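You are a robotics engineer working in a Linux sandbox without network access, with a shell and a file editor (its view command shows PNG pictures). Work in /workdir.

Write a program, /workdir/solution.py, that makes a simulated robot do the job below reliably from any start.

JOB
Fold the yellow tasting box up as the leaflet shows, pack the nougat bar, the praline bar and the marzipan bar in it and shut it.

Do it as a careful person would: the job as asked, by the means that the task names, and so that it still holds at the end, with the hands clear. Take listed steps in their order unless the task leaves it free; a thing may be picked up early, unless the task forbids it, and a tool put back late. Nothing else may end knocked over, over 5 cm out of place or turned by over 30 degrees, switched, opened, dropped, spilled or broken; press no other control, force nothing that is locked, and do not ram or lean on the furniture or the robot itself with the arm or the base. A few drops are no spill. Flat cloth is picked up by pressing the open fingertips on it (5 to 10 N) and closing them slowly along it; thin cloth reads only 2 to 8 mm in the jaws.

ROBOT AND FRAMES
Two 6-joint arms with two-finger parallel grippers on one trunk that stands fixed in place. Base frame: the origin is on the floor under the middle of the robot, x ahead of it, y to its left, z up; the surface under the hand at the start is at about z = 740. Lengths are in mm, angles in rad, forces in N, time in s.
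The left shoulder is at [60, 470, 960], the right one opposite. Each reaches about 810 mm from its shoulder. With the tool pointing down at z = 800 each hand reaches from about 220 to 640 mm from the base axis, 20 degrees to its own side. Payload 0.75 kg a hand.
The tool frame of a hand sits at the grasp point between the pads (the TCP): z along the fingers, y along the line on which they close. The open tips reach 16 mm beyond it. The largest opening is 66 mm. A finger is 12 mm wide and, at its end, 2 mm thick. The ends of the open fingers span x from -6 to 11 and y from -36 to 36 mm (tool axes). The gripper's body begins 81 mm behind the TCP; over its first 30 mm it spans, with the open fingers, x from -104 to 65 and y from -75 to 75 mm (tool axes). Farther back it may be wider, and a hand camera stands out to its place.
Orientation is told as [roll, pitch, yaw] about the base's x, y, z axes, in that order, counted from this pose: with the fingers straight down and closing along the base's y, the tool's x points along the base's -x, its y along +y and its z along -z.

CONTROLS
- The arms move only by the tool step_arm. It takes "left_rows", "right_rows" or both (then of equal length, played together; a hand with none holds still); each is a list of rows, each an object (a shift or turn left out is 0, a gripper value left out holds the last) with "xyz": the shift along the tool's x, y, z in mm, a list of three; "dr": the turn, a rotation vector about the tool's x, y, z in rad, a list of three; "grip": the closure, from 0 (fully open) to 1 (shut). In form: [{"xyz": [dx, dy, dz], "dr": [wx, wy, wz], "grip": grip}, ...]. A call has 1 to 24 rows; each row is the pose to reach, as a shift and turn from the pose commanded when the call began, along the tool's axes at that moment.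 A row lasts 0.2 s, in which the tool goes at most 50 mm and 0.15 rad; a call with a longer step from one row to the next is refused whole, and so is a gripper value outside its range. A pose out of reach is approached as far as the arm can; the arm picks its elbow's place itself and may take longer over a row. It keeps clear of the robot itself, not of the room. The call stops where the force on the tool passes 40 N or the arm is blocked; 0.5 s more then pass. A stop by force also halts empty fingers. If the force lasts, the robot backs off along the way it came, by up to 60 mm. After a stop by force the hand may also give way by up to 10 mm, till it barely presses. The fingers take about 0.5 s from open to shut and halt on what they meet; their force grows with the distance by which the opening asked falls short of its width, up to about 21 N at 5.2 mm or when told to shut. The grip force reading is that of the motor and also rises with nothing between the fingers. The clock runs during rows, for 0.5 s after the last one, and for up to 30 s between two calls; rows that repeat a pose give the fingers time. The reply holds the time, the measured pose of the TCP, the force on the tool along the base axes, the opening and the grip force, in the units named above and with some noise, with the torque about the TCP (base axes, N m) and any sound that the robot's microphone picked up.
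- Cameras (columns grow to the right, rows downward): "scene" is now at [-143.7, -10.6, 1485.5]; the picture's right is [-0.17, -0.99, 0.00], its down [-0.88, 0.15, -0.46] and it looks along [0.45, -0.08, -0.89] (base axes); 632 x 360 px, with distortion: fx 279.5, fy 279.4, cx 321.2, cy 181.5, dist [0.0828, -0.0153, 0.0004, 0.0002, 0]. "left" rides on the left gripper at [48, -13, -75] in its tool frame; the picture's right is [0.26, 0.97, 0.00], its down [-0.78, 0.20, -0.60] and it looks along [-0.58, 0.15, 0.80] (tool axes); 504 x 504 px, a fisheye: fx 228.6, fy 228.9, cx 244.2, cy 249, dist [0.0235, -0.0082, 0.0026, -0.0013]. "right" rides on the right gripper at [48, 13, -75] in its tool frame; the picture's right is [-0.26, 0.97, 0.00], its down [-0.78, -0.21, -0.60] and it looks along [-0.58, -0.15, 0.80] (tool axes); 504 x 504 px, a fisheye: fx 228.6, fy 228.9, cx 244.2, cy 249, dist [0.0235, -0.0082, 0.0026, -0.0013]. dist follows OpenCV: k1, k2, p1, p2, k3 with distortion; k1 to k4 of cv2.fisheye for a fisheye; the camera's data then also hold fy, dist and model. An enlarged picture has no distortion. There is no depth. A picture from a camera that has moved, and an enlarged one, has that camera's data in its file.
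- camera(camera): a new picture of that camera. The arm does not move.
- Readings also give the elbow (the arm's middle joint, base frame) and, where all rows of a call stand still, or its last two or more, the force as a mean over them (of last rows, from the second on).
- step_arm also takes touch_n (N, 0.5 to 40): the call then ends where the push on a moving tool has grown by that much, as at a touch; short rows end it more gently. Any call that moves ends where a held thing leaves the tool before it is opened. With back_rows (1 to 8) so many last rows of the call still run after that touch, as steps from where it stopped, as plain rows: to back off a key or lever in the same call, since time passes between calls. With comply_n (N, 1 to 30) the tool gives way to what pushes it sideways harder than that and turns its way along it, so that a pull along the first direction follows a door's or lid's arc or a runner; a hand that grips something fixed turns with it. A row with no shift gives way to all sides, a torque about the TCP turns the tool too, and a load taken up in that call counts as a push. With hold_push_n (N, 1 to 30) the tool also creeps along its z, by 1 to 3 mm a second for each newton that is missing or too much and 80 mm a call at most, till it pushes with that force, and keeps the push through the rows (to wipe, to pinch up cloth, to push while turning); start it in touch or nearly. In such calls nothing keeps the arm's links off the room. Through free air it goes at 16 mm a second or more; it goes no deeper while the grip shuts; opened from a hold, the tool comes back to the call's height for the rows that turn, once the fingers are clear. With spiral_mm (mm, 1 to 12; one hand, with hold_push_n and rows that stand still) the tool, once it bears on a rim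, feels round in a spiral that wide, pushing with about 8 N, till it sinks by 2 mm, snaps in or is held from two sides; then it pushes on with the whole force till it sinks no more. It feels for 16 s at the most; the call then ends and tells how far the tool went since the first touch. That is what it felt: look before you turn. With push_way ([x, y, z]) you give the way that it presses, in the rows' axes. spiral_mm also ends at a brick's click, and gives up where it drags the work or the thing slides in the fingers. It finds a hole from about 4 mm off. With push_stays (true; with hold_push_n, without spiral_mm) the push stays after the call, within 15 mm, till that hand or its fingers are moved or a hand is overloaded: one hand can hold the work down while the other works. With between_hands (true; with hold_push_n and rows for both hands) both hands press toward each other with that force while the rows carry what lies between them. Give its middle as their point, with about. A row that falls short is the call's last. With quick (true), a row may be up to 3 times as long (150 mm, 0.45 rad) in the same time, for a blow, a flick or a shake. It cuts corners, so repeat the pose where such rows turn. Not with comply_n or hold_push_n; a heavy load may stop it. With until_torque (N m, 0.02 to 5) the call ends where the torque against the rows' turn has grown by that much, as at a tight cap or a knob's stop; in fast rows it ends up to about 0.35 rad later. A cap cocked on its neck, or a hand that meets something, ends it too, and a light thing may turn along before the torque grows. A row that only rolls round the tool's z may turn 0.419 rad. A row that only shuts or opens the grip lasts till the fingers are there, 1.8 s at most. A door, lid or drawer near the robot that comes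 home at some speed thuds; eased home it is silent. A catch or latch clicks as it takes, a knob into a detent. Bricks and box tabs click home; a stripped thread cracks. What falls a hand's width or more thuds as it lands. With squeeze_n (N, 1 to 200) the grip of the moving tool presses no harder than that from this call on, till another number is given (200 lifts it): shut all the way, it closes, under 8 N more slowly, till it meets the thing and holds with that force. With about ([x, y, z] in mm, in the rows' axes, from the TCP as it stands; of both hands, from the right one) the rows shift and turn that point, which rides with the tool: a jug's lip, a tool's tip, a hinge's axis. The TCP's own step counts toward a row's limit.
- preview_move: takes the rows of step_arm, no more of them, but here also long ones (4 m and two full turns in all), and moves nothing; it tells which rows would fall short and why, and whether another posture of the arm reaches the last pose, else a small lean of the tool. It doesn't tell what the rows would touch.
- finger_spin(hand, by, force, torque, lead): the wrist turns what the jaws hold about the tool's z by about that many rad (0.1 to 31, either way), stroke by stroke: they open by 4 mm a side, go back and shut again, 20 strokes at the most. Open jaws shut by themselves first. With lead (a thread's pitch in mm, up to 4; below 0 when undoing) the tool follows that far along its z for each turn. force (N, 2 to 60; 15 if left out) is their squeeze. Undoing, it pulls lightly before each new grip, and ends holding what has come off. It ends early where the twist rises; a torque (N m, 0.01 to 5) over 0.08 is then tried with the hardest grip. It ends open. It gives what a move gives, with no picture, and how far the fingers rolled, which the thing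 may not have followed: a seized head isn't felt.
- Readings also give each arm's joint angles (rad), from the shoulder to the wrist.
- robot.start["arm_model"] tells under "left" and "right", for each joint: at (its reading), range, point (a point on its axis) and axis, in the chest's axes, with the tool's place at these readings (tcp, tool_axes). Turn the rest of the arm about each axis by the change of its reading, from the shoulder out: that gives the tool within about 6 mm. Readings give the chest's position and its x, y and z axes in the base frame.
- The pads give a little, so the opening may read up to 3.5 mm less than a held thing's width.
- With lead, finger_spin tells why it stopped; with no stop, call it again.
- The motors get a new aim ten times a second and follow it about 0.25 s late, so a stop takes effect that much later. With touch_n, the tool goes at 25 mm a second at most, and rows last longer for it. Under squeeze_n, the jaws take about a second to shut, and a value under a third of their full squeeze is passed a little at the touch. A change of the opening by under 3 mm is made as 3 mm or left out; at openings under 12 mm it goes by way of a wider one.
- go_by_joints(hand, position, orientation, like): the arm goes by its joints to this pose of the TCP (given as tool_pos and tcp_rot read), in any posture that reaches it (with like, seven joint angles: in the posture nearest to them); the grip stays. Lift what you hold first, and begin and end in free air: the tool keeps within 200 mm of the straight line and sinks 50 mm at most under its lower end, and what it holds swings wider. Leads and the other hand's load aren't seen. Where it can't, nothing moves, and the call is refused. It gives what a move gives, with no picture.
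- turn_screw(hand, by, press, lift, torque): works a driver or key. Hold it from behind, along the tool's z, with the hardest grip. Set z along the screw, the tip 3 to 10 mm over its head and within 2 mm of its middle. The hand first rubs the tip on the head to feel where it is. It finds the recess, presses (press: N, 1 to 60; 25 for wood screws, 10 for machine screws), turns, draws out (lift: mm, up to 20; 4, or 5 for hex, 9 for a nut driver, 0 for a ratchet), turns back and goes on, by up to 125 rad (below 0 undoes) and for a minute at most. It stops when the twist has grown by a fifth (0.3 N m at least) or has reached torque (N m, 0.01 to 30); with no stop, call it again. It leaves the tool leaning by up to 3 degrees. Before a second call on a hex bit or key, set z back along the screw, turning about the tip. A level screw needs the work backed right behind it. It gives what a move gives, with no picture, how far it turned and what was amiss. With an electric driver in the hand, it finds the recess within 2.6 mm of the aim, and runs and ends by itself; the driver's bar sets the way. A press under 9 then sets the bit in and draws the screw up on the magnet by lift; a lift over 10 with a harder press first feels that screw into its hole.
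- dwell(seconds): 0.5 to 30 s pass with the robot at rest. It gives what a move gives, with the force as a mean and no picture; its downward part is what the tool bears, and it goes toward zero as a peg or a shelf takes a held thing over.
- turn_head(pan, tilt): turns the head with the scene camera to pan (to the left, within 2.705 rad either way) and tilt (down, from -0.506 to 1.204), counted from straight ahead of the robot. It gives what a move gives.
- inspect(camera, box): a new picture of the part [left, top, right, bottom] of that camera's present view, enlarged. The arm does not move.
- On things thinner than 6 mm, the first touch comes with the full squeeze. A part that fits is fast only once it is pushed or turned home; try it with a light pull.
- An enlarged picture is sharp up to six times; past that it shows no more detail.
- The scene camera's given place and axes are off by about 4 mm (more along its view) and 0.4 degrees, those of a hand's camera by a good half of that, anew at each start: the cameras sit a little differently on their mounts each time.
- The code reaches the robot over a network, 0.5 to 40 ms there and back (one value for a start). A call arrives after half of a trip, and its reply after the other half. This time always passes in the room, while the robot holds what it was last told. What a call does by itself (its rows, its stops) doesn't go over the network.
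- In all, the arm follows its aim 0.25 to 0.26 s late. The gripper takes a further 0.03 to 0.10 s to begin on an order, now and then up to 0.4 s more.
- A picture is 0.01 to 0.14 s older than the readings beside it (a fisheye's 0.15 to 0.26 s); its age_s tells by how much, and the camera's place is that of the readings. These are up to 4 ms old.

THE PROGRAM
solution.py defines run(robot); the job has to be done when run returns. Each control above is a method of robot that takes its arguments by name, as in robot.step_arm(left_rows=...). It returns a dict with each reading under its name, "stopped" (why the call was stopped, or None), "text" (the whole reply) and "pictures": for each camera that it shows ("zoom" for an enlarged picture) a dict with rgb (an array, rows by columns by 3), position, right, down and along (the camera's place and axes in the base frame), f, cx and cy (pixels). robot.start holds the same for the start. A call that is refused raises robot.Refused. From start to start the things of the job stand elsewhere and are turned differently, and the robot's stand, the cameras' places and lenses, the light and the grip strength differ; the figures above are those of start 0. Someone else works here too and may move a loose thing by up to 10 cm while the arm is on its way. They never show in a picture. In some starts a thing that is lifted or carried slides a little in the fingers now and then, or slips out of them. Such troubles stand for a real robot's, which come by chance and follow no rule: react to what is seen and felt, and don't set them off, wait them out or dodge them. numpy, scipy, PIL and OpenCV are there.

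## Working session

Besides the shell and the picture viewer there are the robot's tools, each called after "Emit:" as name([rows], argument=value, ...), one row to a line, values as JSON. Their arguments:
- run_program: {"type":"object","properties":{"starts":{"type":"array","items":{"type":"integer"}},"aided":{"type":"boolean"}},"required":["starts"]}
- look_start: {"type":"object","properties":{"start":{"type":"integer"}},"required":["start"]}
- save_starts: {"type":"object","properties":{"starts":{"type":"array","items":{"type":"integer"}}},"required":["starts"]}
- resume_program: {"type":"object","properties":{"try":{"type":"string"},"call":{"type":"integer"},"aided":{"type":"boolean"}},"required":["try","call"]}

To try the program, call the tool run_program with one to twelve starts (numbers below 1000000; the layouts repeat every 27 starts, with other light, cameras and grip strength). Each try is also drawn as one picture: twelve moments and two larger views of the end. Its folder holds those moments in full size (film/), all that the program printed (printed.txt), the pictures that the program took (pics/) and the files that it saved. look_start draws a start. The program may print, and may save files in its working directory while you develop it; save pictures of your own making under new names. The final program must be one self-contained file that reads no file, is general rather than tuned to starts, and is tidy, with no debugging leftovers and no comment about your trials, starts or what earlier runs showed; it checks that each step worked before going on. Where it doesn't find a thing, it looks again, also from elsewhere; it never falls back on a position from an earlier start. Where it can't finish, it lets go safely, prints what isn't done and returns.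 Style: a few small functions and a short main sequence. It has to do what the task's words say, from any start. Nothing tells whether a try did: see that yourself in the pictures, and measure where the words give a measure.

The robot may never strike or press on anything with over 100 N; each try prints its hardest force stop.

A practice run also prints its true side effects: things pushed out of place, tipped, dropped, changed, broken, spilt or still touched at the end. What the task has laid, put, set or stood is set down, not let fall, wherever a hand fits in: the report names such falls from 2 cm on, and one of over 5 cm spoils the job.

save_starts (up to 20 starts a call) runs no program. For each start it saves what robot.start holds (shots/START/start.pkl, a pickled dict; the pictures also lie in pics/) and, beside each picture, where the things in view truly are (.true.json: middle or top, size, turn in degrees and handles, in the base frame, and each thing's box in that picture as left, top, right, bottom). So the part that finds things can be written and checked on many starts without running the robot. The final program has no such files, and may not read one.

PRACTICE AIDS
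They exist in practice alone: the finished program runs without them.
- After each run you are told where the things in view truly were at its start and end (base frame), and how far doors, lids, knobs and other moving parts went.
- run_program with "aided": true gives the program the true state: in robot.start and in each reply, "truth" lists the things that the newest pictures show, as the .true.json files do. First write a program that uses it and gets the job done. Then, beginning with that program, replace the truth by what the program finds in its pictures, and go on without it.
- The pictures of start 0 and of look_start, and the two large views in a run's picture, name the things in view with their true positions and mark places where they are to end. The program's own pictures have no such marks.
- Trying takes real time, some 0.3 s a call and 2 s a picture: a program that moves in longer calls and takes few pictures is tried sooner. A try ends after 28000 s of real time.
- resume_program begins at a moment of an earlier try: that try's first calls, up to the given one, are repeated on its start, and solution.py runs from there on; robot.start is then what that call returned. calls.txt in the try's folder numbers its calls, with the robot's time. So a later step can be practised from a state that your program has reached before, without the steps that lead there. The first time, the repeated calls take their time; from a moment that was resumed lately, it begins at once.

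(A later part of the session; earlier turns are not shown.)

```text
truly, at the start (base frame, mm): yellow tasting box middle [416.0, -53.0, 741.0], turned -10.0 degrees; nougat bar middle [519.0, -245.0, 750.0], turned 122.0 degrees; yellow tasting box inside top [416.0, -52.0, 743.0], turned -10.0 degrees; praline bar middle [359.0, -249.0, 750.0], turned -62.0 degrees; marzipan bar middle [400.0, 366.0, 750.0], turned -51.0 degrees; yellow tasting box inner wall middle [395.0, -175.0, 741.0], turned to 0.0 degrees (shut 90.0, open 0.0); yellow tasting box wall top middle [399.0, -154.0, 741.0], turned to -0.0 degrees (shut 90.0, open 0.0); yellow tasting box front wall middle [402.0, -132.0, 741.0], turned to -0.0 degrees (shut 90.0, open 0.0); yellow tasting box left lid wing middle [353.0, 117.0, 741.0], turned to 0.0 degrees (shut 90.0, open 0.0); yellow tasting box right front ear middle [501.0, -150.0, 741.0], turned to 0.0 degrees (shut 90.0, open 0.0); yellow tasting box left back ear middle [331.0, 42.0, 741.0], turned to 0.0 degrees (shut 90.0, open 0.0); yellow tasting box lid middle [442.0, 100.0, 741.0], turned to -0.0 degrees (shut 90.0, open 0.0); yellow tasting box left front ear middle [304.0, -116.0, 741.0], turned to 0.0 degrees (shut 90.0, open 0.0); yellow tasting box back wall middle [429.0, 26.0, 741.0], turned to -0.0 degrees (shut 90.0, open 0.0); yellow tasting box lid flap middle [454.0, 169.0, 741.0], turned to 0.0 degrees (shut 90.0, open 0.0); yellow tasting box left side middle [317.0, -37.0, 741.0], turned to 0.0 degrees (shut 90.0, open 0.0)
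truly, at the end (base frame, mm): yellow tasting box middle [387.0, -52.0, 741.0], turned -1.0 degrees; yellow tasting box inside top [387.0, -50.0, 743.0], turned -1.0 degrees; yellow tasting box wall top middle [386.0, -110.0, 778.0], turned to 91.6 degrees (shut 90.0, open 0.0); yellow tasting box front wall middle [386.0, -114.0, 760.0], turned to 89.2 degrees (shut 90.0, open 0.0); yellow tasting box inner wall middle [386.0, -106.0, 760.0], turned to 87.3 degrees (shut 90.0, open 0.0); yellow tasting box lid flap middle [386.0, -102.0, 758.0], turned to 82.0 degrees (shut 90.0, open 0.0); yellow tasting box left side middle [305.0, -51.0, 760.0], turned to 89.8 degrees (shut 90.0, open 0.0); yellow tasting box left lid wing middle [310.0, -45.0, 762.0], turned to 93.7 degrees (shut 90.0, open 0.0); yellow tasting box lid middle [387.0, -44.0, 775.0], turned to 97.0 degrees (shut 90.0, open 0.0)
truly, parts that move: yellow tasting box inner wall turns from 90 (shut) to 0 (open) degrees: 0 at the start, 0 to 138.9 on the way, 87.3 at the end; yellow tasting box wall top turns from 90 (shut) to 0 (open) degrees: -0 at the start, -0 to 93.7 on the way, 91.6 at the end; yellow tasting box front wall turns from 90 (shut) to 0 (open) degrees: -0 at the start, -0.1 to 92 on the way, 89.2 at the end; yellow tasting box left lid wing turns from 90 (shut) to 0 (open) degrees: 0 at the start, 0 to 161.3 on the way, 93.7 at the end; yellow tasting box right front ear turns from 90 (shut) to 0 (open) degrees: 0 at the start, -9.2 to 151 on the way, 89.5 at the end; yellow tasting box left back ear turns from 90 (shut) to 0 (open) degrees: 0 at the start, -12.6 to 147.8 on the way, 89.2 at the end; yellow tasting box lid turns from 90 (shut) to 0 (open) degrees: -0 at the start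, -0 to 97 on the way, 97 at the end; yellow tasting box left front ear turns from 90 (shut) to 0 (open) degrees: 0 at the start, -12.6 to 151.8 on the way, 90 at the end

start 92: the program ran to its end; ended at 971 s after 598 calls; force stops 0; side effects: none; picture: runs/109_start92/film.png
truly, at the start (base frame, mm): yellow tasting box middle [459.0, 37.0, 741.0], turned 4.0 degrees; nougat bar middle [412.0, -248.0, 750.0], turned 65.0 degrees; yellow tasting box inside top [459.0, 38.0, 743.0], turned 4.0 degrees; praline bar middle [643.0, -95.0, 750.0], turned -19.0 degrees; marzipan bar middle [499.0, 316.0, 750.0], turned -76.0 degrees; yellow tasting box left front ear middle [365.0, -51.0, 741.0], turned to 0.0 degrees (shut 90.0, open 0.0); yellow tasting box left lid wing middle [357.0, 188.0, 741.0], turned to 0.0 degrees (shut 90.0, open 0.0); yellow tasting box left back ear middle [353.0, 109.0, 741.0], turned to 0.0 degrees (shut 90.0, open 0.0); yellow tasting box inner wall middle [468.0, -87.0, 741.0], turned to 0.0 degrees (shut 90.0, open 0.0); yellow tasting box wall top middle [466.0, -65.0, 741.0], turned to -0.0 degrees (shut 90.0, open 0.0); yellow tasting box front wall middle [465.0, -43.0, 741.0], turned to -0.0 degrees (shut 90.0, open 0.0); yellow tasting box left side middle [359.0, 30.0, 741.0], turned to 0.0 degrees (shut 90.0, open 0.0); yellow tasting box lid middle [448.0, 192.0, 741.0], turned to -0.0 degrees (shut 90.0, open 0.0); yellow tasting box back wall middle [453.0, 117.0, 741.0], turned to -0.0 degrees (shut 90.0, open 0.0); yellow tasting box lid flap middle [442.0, 262.0, 741.0], turned to 0.0 degrees (shut 90.0, open 0.0); yellow tasting box right front ear middle [564.0, -37.0, 741.0], turned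 to 0.0 degrees (shut 90.0, open 0.0)
truly, at the end (base frame, mm): yellow tasting box middle [372.0, -55.0, 741.0], turned 0.0 degrees; yellow tasting box inside top [372.0, -53.0, 743.0], turned 0.0 degrees; yellow tasting box wall top middle [372.0, -113.0, 779.0], turned to 86.4 degrees (shut 90.0, open 0.0); yellow tasting box front wall middle [372.0, -117.0, 760.0], turned to 89.2 degrees (shut 90.0, open 0.0); yellow tasting box inner wall middle [372.0, -109.0, 761.0], turned to 92.5 degrees (shut 90.0, open 0.0); yellow tasting box lid flap middle [372.0, -105.0, 759.0], turned to 84.1 degrees (shut 90.0, open 0.0); yellow tasting box left side middle [290.0, -55.0, 760.0], turned to 89.5 degrees (shut 90.0, open 0.0); yellow tasting box left lid wing middle [295.0, -50.0, 762.0], turned to 92.4 degrees (shut 90.0, open 0.0); yellow tasting box lid middle [372.0, -48.0, 776.0], turned to 95.3 degrees (shut 90.0, open 0.0); yellow tasting box right side middle [453.0, -54.0, 760.0], turned to 89.5 degrees (shut 90.0, open 0.0)
truly, parts that move: yellow tasting box left front ear turns from 90 (shut) to 0 (open) degrees: 0 at the start, -8.9 to 149.6 on the way, 89.4 at the end; yellow tasting box left lid wing turns from 90 (shut) to 0 (open) degrees: 0 at the start, -0.1 to 157.7 on the way, 92.4 at the end; yellow tasting box left back ear turns from 90 (shut) to 0 (open) degrees: 0 at the start, -8.8 to 150.9 on the way, 89.3 at the end; yellow tasting box inner wall turns from 90 (shut) to 0 (open) degrees: 0 at the start, 0 to 126.4 on the way, 92.5 at the end; yellow tasting box wall top turns from 90 (shut) to 0 (open) degrees: -0 at the start, -0 to 89.8 on the way, 86.4 at the end; yellow tasting box front wall turns from 90 (shut) to 0 (open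) degrees: -0 at the start, -0.1 to 91.6 on the way, 89.2 at the end; yellow tasting box left side turns from 90 (shut) to 0 (open) degrees: 0 at the start, -0.1 to 138.4 on the way, 89.5 at the end; yellow tasting box lid turns from 90 (shut) to 0 (open) degrees: -0 at the start, -0.1 to 95.3 on the way, 95.3 at the end

start 94: the program ran to its end; ended at 932 s after 581 calls; force stops 0; side effects: none; picture: runs/109_start94/film.png
truly, at the start (base frame, mm): yellow tasting box middle [424.0, -48.0, 741.0], turned 165.0 degrees; nougat bar middle [388.0, -400.0, 750.0], turned -141.0 degrees; yellow tasting box inside top [423.0, -50.0, 743.0], turned 165.0 degrees; praline bar middle [542.0, -318.0, 750.0], turned -65.0 degrees; marzipan bar middle [591.0, 279.0, 750.0], turned -104.0 degrees; yellow tasting box lid flap middle [366.0, -267.0, 741.0], turned to 0.0 degrees (shut 90.0, open 0.0); yellow tasting box lid middle [384.0, -199.0, 741.0], turned to -0.0 degrees (shut 90.0, open 0.0); yellow tasting box left lid wing middle [471.0, -224.0, 741.0], turned to 0.0 degrees (shut 90.0, open 0.0); yellow tasting box right front ear middle [348.0, 55.0, 741.0], turned to -0.0 degrees (shut 90.0, open 0.0); yellow tasting box right side middle [327.0, -23.0, 741.0], turned to 0.0 degrees (shut 90.0, open 0.0); yellow tasting box right lid wing middle [296.0, -178.0, 741.0], turned to 0.0 degrees (shut 90.0, open 0.0); yellow tasting box back wall middle [403.0, -126.0, 741.0], turned to -0.0 degrees (shut 90.0, open 0.0); yellow tasting box left back ear middle [500.0, -151.0, 741.0], turned to 0.0 degrees (shut 90.0, open 0.0); yellow tasting box front wall middle [444.0, 29.0, 741.0], turned to -0.0 degrees (shut 90.0, open 0.0);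 yellow tasting box wall top middle [450.0, 50.0, 741.0], turned to -0.0 degrees (shut 90.0, open 0.0); yellow tasting box right back ear middle [307.0, -100.0, 741.0], turned to 0.0 degrees (shut 90.0, open 0.0)
truly, at the end (base frame, mm): yellow tasting box middle [383.0, -55.0, 741.0], turned 2.0 degrees; yellow tasting box inside top [383.0, -54.0, 743.0], turned 2.0 degrees; yellow tasting box wall top middle [384.0, -114.0, 779.0], turned to 77.5 degrees (shut 90.0, open 0.0); yellow tasting box front wall middle [384.0, -117.0, 760.0], turned to 89.3 degrees (shut 90.0, open 0.0); yellow tasting box inner wall middle [384.0, -110.0, 762.0], turned to 101.1 degrees (shut 90.0, open 0.0); yellow tasting box lid flap middle [384.0, -105.0, 758.0], turned to 82.3 degrees (shut 90.0, open 0.0); yellow tasting box left side middle [301.0, -57.0, 760.0], turned to 89.9 degrees (shut 90.0, open 0.0); yellow tasting box left lid wing middle [307.0, -52.0, 762.0], turned to 94.7 degrees (shut 90.0, open 0.0); yellow tasting box lid middle [382.0, -48.0, 775.0], turned to 96.9 degrees (shut 90.0, open 0.0); yellow tasting box right side middle [464.0, -53.0, 760.0], turned to 89.9 degrees (shut 90.0, open 0.0)
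truly, parts that move: yellow tasting box lid flap turns from 90 (shut) to 0 (open) degrees: 0 at the start, 0 to 103.3 on the way, 82.3 at the end; yellow tasting box lid turns from 90 (shut) to 0 (open) degrees: -0 at the start, -0.2 to 96.9 on the way, 96.9 at the end; yellow tasting box left lid wing turns from 90 (shut) to 0 (open) degrees: 0 at the start, 0 to 163.6 on the way, 94.7 at the end; yellow tasting box right front ear turns from 90 (shut) to 0 (open) degrees: -0 at the start, -4.6 to 148.8 on the way, 89.5 at the end; yellow tasting box right side turns from 90 (shut) to 0 (open) degrees: 0 at the start, -0.1 to 136.4 on the way, 89.9 at the end; yellow tasting box right lid wing turns from 90 (shut) to 0 (open) degrees: 0 at the start, 0 to 159.3 on the way, 92.6 at the end; yellow tasting box back wall turns from 90 (shut) to 0 (open) degrees: -0 at the start, -0.2 to 90.7 on the way, 86.4 at the end; yellow tasting box left back ear turns from 90 (shut) to 0 (open) degrees: 0 at the start, -12 to 154.4 on the way, 90.2 at the end
```

```bash
cd /workdir; grep -H "PRINT\|EXC\|thud" runs/109_*/log.txt | cut -c1-220
```

```text
runs/109_start58/log.txt:#456 PRINT put_in: the praline bar has been moved [('put_in', 1388), ('pick', 1339), ('come_over', 1318)]
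runs/109_start61/log.txt:#522 PRINT put_in: the bar is not in the hand [('put_in', 1390), ('lift_over', 1366), ('carry', 1309)]
runs/109_start61/log.txt:#621 PRINT shut_lid: the box is not as it was [('shut_lid', 1253), ('approach', 838), ('look', 1670)]
runs/109_start61/log.txt:#657 PRINT shut_lid: the box is not as it was [('shut_lid', 1256), ('look', 1670), ('look', 749)]
runs/109_start61/log.txt:#670 PRINT shut_lid: the box is not as it was [('shut_lid', 1251), ('hold_front', 1141), ('approach', 838)]
runs/109_start61/log.txt:#680 EXC [('experiment', 1740), ('steps', 1694), ('shut', 1547), ('persist', 1461)] Trouble('shut_lid has failed four times')
runs/109_start67/log.txt:#129 PRINT fold_side: the box is not as it was [('fold_side', 1038), ('look', 1670), ('look', 749)]
runs/109_start67/log.txt:#173 PRINT fold_side: the box is not as it was [('fold_side', 1038), ('look', 1670), ('look', 749)]
runs/109_start67/log.txt:#190 PRINT fold_side: a move fell short: stopped in row 7 (right hand): the force on the tool passed its limit at 40 N (the readings are from after the stop); the commanded pose is now the measur
runs/109_start67/log.txt:#201 EXC [('experiment', 1740), ('steps', 1694), ('fold_sides', 1498), ('fold', 1466), ('persist', 1461)] Trouble('fold_side has failed four times')
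runs/109_start89/log.txt:#35 PRINT put_aside: the bar is not in the hand [('put_aside', 1360), ('put_down', 1348), ('carry', 1309)]
runs/109_start89/log.txt:#58 PRINT put_aside: the bar is not in the hand [('put_aside', 1360), ('put_down', 1348), ('carry', 1309)]
runs/109_start89/log.txt:#536 PRINT put_in: the marzipan bar has been moved [('put_in', 1388), ('pick', 1339), ('come_over', 1318)]
runs/109_start94/log.txt:#499 PRINT put_in: the marzipan bar has been moved [('put_in', 1388), ('pick', 1339), ('come_over', 1318)]
```

```bash
cd /workdir; wc -l src/*.py; cat src/a_head.py src/b_arm.py
```

```text
   84 src/a_head.py
  271 src/b_arm.py
   93 src/c_see.py
  205 src/d_box.py
  150 src/e_find.py
  466 src/f_fold.py
  128 src/g_bars.py
  168 src/h_main.py
 1565 total
"""Fold the tasting box, pack the three bars and shut it, with two soft-jointed arms."""
import re
from contextlib import suppress
from itertools import product
from types import SimpleNamespace

import cv2
import numpy as np
from scipy.optimize import least_squares
from scipy.spatial.transform import Rotation

# Lengths are in mm. Poses are 4 x 4 matrices. A hand's frame has the tool's axes and its
# origin between the fingertips.
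X, Y, Z = np.eye(3)
TABLE = 740.0
ON_CARD = TABLE + 4.5  # the height of a leaning hand whose fingertips press on the flat blank
TIP = np.array([3.3, 0.0, 15.2])  # from the TCP


class Trouble(Exception):
    """Something did not work."""


def require(condition, complaint):
    if not condition:
        raise Trouble(complaint)


# ---------------------------------------------------------------- geometry

def unit(v):
    return np.asarray(v, float) / np.linalg.norm(v)


def shift(*v):
    m = np.eye(4)
    m[:3, 3] = np.ravel(v)
    return m


def turn(vector, about=(0, 0, 0)):
    """The turn by a rotation vector about a point."""
    m = np.eye(4)
    m[:3, :3] = cv2.Rodrigues(np.asarray(vector, float))[0]
    m[:3, 3] = about - m[:3, :3] @ about
    return m


def spin(axis, degrees, about=(0, 0, 0)):
    return turn(unit(axis) * np.radians(degrees), about)


def inv(m):
    return np.linalg.inv(m)


def rotvec(m):
    return Rotation.from_matrix(m[:3, :3]).as_rotvec()


def apply(m, points):
    return np.asarray(points, float) @ m[:3, :3].T + m[:3, 3]


def between(a, b, t):
    m = turn(rotvec(b @ inv(a)) * t) @ a
    m[:3, 3] = a[:3, 3] + t * (b[:3, 3] - a[:3, 3])
    return m


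def hand_pose(point, along, across, part=(0, 0, 0)):
    """The hand pose with its fingers along `along`, its y near `across` and `part` at `point`."""
    z = unit(along)
    x = unit(np.cross(across, z))
    m = shift(point)
    m[:3, :3] = np.column_stack([x, np.cross(z, x), z])
    return m @ shift(-np.asarray(part, float))


def lean(tilt, heading):
    """Straight down, leant by `tilt` degrees toward `heading` degrees."""
    t, h = np.radians([tilt, heading])
    return np.array([np.sin(t) * np.cos(h), np.sin(t) * np.sin(h), -np.cos(t)])



# ---------------------------------------------------------------- arms

LOW = np.array([-3.0, -1.75, 0.30, -2.95, 0.12, -2.95])
HIGH = np.array([3.0, 1.17, 3.05, 2.95, 2.10, 2.95])
BODY = np.array([(20, 75, -90), (20, -75, -90), (-20, 75, -90), (-20, -75, -90), (62, 0, -90), (-107, 25, -97),
                 (-107, -25, -97)])  # the outermost corners of a gripper's body
FINGER = np.array([(x * s, y, z) for x, thick, z in ((6, 2, 0), (30, 36, -56), (30, 60, -86)) for y in (0, thick)
                   for s in (1, -1)])  # the corners of a finger, from its pad outward
STIFFNESS = np.array([43, 265, 227, 10, 37, 10]) * 1e3  # N mm a radian
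# How far the command has to lead each joint against its friction, going forward and going back.
FRICTION = np.array([[3, 1, 3, 3, 2, 3], [-3, -38, -10, -3, -8, -3]]) * 1e-3
TRIM = np.array([60, 25, 20, 100, 40, 50]) * 1e-3  # the most that is added to make up for a lag


def links(side, q):
    """The frames of the six joints and of the hand; side is 1 on the right, -1 on the left."""
    steps = (shift(60, -470 * side, 960) @ turn(Z * side * q[0]), turn(Y * q[1]),
             shift(60, 0, 300) @ turn(Y * q[2]), shift(0, 0, 300) @ turn(Z * side * q[3]),
             turn(Y * q[4]), turn(Z * side * q[5]), shift(200 * Z + TIP))
    frames = [steps[0]]
    for step in steps[1:]:
        frames.append(frames[-1] @ step)
    return frames


def joint_axes(side, q):
    """The direction of each joint's axis and a point on it."""
    frames = links(side, q)[:6]
    return (np.array([m[:3, :3] @ a for m, a in zip(frames, (Z * side, Y, Y, Z * side, Y, Z * side))]),
            np.array([m[:3, 3] for m in frames]))


def jacobian(side, q, point):
    axes, pivots = joint_axes(side, q)
    return np.cross(axes, point - pivots).T


def solve(side, pose):
    """The joint angles for a hand pose, with the elbow up and the wrist bent forward."""
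    w = apply(pose, -200 * Z - TIP) - [60, -470 * side, 960]
    upper, crook = np.hypot(60, 300), np.arctan2(60, 300)
    d = min(np.linalg.norm(w), upper + 299.9)
    waist = np.arctan2(w[1], w[0])
    shoulder = (np.arctan2(np.hypot(w[0], w[1]), w[2]) - crook
                - np.arccos((upper ** 2 + d ** 2 - 300 ** 2) / (2 * upper * d)))
    elbow = np.pi + crook - np.arccos((upper ** 2 + 300 ** 2 - d ** 2) / (600 * upper))
    m = inv(turn(Z * waist) @ turn(Y * (shoulder + elbow))) @ pose
    return np.array([side * waist, shoulder, elbow, side * np.arctan2(m[1, 2], m[0, 2]),
                     np.arccos(np.clip(m[2, 2], -1, 1)), side * np.arctan2(m[2, 1], -m[2, 0])])


def leeway(q):
    """How far the joints are from the nearest of their limits."""
    return min((q - LOW).min(), (HIGH - q).min())


def within_reach(joints):
    """Whether postures leave room for corrections: no joint is near a limit and the elbow stays bent."""
    return leeway(joints) > 0.08 and joints[:, 2].min() > 0.7


def headroom(pose):
    """How far the gripper's body is above the table."""
    return apply(pose, BODY)[:, 2].min() - TABLE


def short_steps(rows):
    """The hands' commands row by row after the first, with rows put in where a step is too long."""
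    result = []
    for old, new in zip(rows, rows[1:]):
        pairs = [(a, b, gap) for (a, _), (b, gap) in zip(old, new)]
        count = 1 + int(max(max(np.linalg.norm(b[:3, 3] - a[:3, 3]) / 46, np.linalg.norm(rotvec(b @ inv(a))) / 0.145)
                            for a, b, _ in pairs))
        result += [[(between(a, b, (i + 1) / count), gap) for a, b, gap in pairs] for i in range(count)]
    return result


class Arm:
    """One arm. Goals are true hand poses; `error` is the joints' true angle less their reading.

    A path is a list of (joint goal, strain, opening); the strain is the extra command that makes
    the soft joints push with a force.
    """

    def __init__(self, rig, name):
        self.rig, self.name, self.side = rig, name, 1 if name == "right" else -1
        self.error, self.opening, self.friction = np.zeros(6), self.gap(), FRICTION.copy()
        self.take_readings()

    def take_readings(self):
        """At the start and after a stop the robot's command is about the one that keeps the hand where it is."""
        self.goal, self.lead, self.strain = self.read_joints(), self.friction.mean(0), np.zeros(6)
        self.command, self.unsure = links(self.side, self.goal + self.lead)[-1], True

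    def set_command(self):
        """Tells the robot outright the command from which the rows are counted."""
        angles = Rotation.from_matrix(self.command[:3, :3] * [-1, 1, -1]).as_euler("xyz")
        self.rig.call("go_by_joints", hand=self.name, position=apply(self.command, -TIP).tolist(),
                      orientation=angles.tolist(), like=list(self.rig.reply[self.name + "_joint angles"]))
        self.unsure = False

    def read_pose(self):
        reply = self.rig.reply
        m = shift(reply[self.name + "_tool_pos"])
        m[:3, :3] = Rotation.from_euler("xyz", reply[self.name + "_tcp_rot"]).as_matrix() * [-1, 1, -1]
        return m @ shift(TIP)

    def read_joints(self):
        return solve(self.side, self.read_pose())

    def pose(self):
        """Where the hand is."""
        return links(self.side, self.read_joints() + self.error)[-1]

    def aim(self):
        """Where the hand was last sent."""
        return links(self.side, self.goal + self.error)[-1]

    def lag(self):
        return np.linalg.norm((self.aim() - self.pose())[:3, 3])

    def gap(self):
        return self.rig.reply[self.name + "_finger_gap"]

    def line(self, poses, speed=80, forces=(0, 0, 0), part=(0, 0, 0), gaps=None, trim=0):
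        """The path along straight lines through the poses, `part` pushing with a force at each."""
        path, a, start, opening = [], self.aim(), self.strain, self.opening
        gaps = np.broadcast_to(opening if gaps is None else gaps, len(poses))
        for b, force, gap in zip(poses, np.broadcast_to(forces, (len(poses), 3)), gaps):
            end = force @ jacobian(self.side, solve(self.side, b), apply(b, part)) / STIFFNESS + trim
            length = np.linalg.norm(b[:3, 3] - a[:3, 3]) + 250 * np.abs(end - start).max()
            count = int(max(length / (0.2 * speed), np.linalg.norm(rotvec(b @ inv(a))) / min(0.13, speed / 600))) + 1
            for t in np.arange(1, count + 1) / count:
                path.append((solve(self.side, between(a, b, t)) - self.error, start + t * (end - start),
                             opening + t * (gap - opening)))
            a, start, opening = b, end, gap
        return path

    def swing(self, pose, gap=None):
        """The path on which the fingertips go straight to the pose and the wrist's joints turn evenly."""
        first, last = self.goal + self.error, solve(self.side, pose)
        a, b = self.aim()[:3, 3], pose[:3, 3]
        count = int(max(np.linalg.norm(b - a) / 40, np.abs(last - first)[3:].max() / 0.13)) + 1
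        joints = np.linspace(first, last, count + 1)
        for q, point in zip(joints[:-1], np.linspace(a, b, count + 1)):
            for _ in range(4):
                tip = links(self.side, q)[-1][:3, 3]
                j = jacobian(self.side, q, tip)[:, :3]
                q[:3] += np.linalg.solve(j.T @ j + 400 * np.eye(3), j.T @ (point - tip))
        return [(q - self.error, np.zeros(6), self.opening if gap is None else gap) for q in joints[1:]]

    def commands(self, path):
        """The poses and openings to command for a path, each joint led by its friction."""
        if (min(leeway(row[0]) for row in path) < min(0, leeway(self.goal) - 0.01)
                or min(headroom(links(self.side, row[0] + self.error)[-1]) for row in path) < 5):
            raise Trouble(f"the {self.name} hand cannot reach there")
        track = []
        for q, strain, self.opening in path:
            step = q + strain - self.goal - self.strain
            share = np.clip(np.abs(step) / 0.002, 0, 1)
            self.lead += share * (np.where(step > 0, *self.friction) - self.lead)
            self.goal, self.strain = q, strain
            track.append((links(self.side, q + strain + self.lead)[-1], self.opening))
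        return track

    def move(self, *poses, speed=80, forces=(0, 0, 0), part=(0, 0, 0), gaps=None, **options):
        self.rig.play({self: self.line(poses, speed, forces, part, gaps)}, **options)

    def track(self, poses, forces=(0, 0, 0), gaps=None):
        """Goes through the poses one by one and pushes the harder the more the hand lags."""
        trim, gaps = np.zeros(6), np.broadcast_to(self.opening if gaps is None else gaps, len(poses))
        for pose, force, gap in zip(poses, np.broadcast_to(forces, (len(poses), 3)), gaps):
            self.rig.play({self: self.line([pose], 50, force, gaps=gap, trim=trim)})
            trim = np.clip(trim + 0.65 * (self.goal - self.read_joints()), -TRIM, TRIM)

    def settle(self):
        """Makes up for what the free hand still lacks of its goal."""
        for _ in range(3):
            if self.lag() < 2:
                break
            self.lead += np.clip(self.goal - self.read_joints(), -0.02, 0.02)
            self.jaws(self.opening, rows=1)

    def rise(self, height=90):
        """Eases off and lifts the hand straight up to a height over the table."""
        here = self.aim()
        self.move(here, shift(0, 0, max(0, TABLE + height - here[2, 3])) @ here, speed=120)

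    def press(self, force, depth=0):
        """Pushes where the hand is, or so much lower; a stop by force only means that less will do."""
        here = self.aim()
        try:
            self.move(shift(-depth * Z) @ here, forces=force, speed=40, rest=1)
        except Trouble:
            self.move(shift(-0.6 * depth * Z) @ here, forces=0.6 * force, speed=40)

    def feel_card(self):
        """The height at which the fingertips press on flat card corrects the camera's distance from them."""
        self.mount[:3, 3] *= 1 + 0.005 * np.clip(self.pose()[2, 3] - ON_CARD, -6, 6)

    def travel(self, pose, gap=None, **options):
        self.rig.play({self: self.swing(pose, gap)}, **options)

    def jaws(self, gap, rows=3, **options):
        self.rig.play({self: [(self.goal, self.strain, gap)] * rows}, **options)


class Rig:
    """The robot with its latest readings."""

    def __init__(self, robot):
        self.robot, self.reply, self.clicks = robot, robot.start, 0
        self.box, self.place = None, None  # the box and where it is meant to stand
        self.scene, self.lift = None, 0.0  # the scene camera's data and how much higher it is than told
        self.arms = self.left, self.right = Arm(self, "left"), Arm(self, "right")

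    def other(self, arm):
        return self.left if arm is self.right else self.right

    def call(self, control, **arguments):
        try:
            reply = getattr(self.robot, control)(**arguments)
        except self.robot.Refused as why:
            raise Trouble(f"{control} was refused: {why}") from why
        if "left_tool_pos" in reply:
            self.reply = reply
        self.clicks += " ".join(re.findall("heard:.*", reply["text"])).count("click")
        return reply

    def feel_friction(self):
        """Rocks all joints a little, to learn how far they lag."""
        middles = {arm: arm.goal for arm in self.arms}
        for turn_number in range(7):
            back = turn_number % 2
            self.play({arm: [(q + (0.5 - back) * 0.02 * k, np.zeros(6), arm.opening) for k in (1, 2, 2)]
                       for arm, q in middles.items()})
            for arm in middles:
                arm.friction[back] += 0.35 * (arm.goal - arm.read_joints()) * [0, 1, 1, 0, 1, 0]

    def send(self, arms, steps, options):
        rows = {}
        for arm, track in zip(arms, zip(*steps)):
            moves = [(shift(TIP) @ inv(arm.command) @ m @ shift(-TIP), gap) for m, gap in track]
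            rows[arm.name + "_rows"] = [dict(xyz=m[:3, 3].tolist(), dr=rotvec(m).tolist(),
                                             grip=float(np.clip(1 - gap / 66, 0, 1))) for m, gap in moves]
        reply = self.call("step_arm", **rows, **options)
        for arm, (command, _) in zip(arms, steps[-1]):
            arm.command = command
        return reply

    def play(self, paths, rest=0, **options):
        """Runs paths, one for each arm given, side by side, and rests for so many rows."""
        arms, count = list(paths), max(len(path) for path in paths.values()) + rest
        steps = list(zip(*[arm.commands(path + path[-1:] * (count - len(path))) for arm, path in paths.items()]))
        while steps:
            steps = short_steps([[(arm.command, 0) for arm in arms]] + steps)
            reply = self.send(arms, steps[:24], options)
            slipped = re.search(r"row (\d+).*left the tool", reply["stopped"] or "")
            short = max(map(float, re.findall(r"short by ([\d.]+) mm", reply["text"])), default=0)
            if slipped:
                idle = [arm for arm in self.arms if arm not in arms]
                steps, arms = [step + [(arm.command, arm.opening) for arm in idle] for step in steps], arms + idle
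                for arm in arms:
                    arm.command, arm.unsure = links(arm.side, arm.read_joints() + arm.friction.mean(0))[-1], True
            elif reply["stopped"] or short > 3:
                for arm in self.arms if reply["stopped"] else arms:
                    arm.take_readings()
                raise Trouble(f"a move fell short: {reply['stopped'] or 'out of reach'}")
            steps = steps[max(int(slipped[1]) - 1, 1) if slipped else 24:]
```

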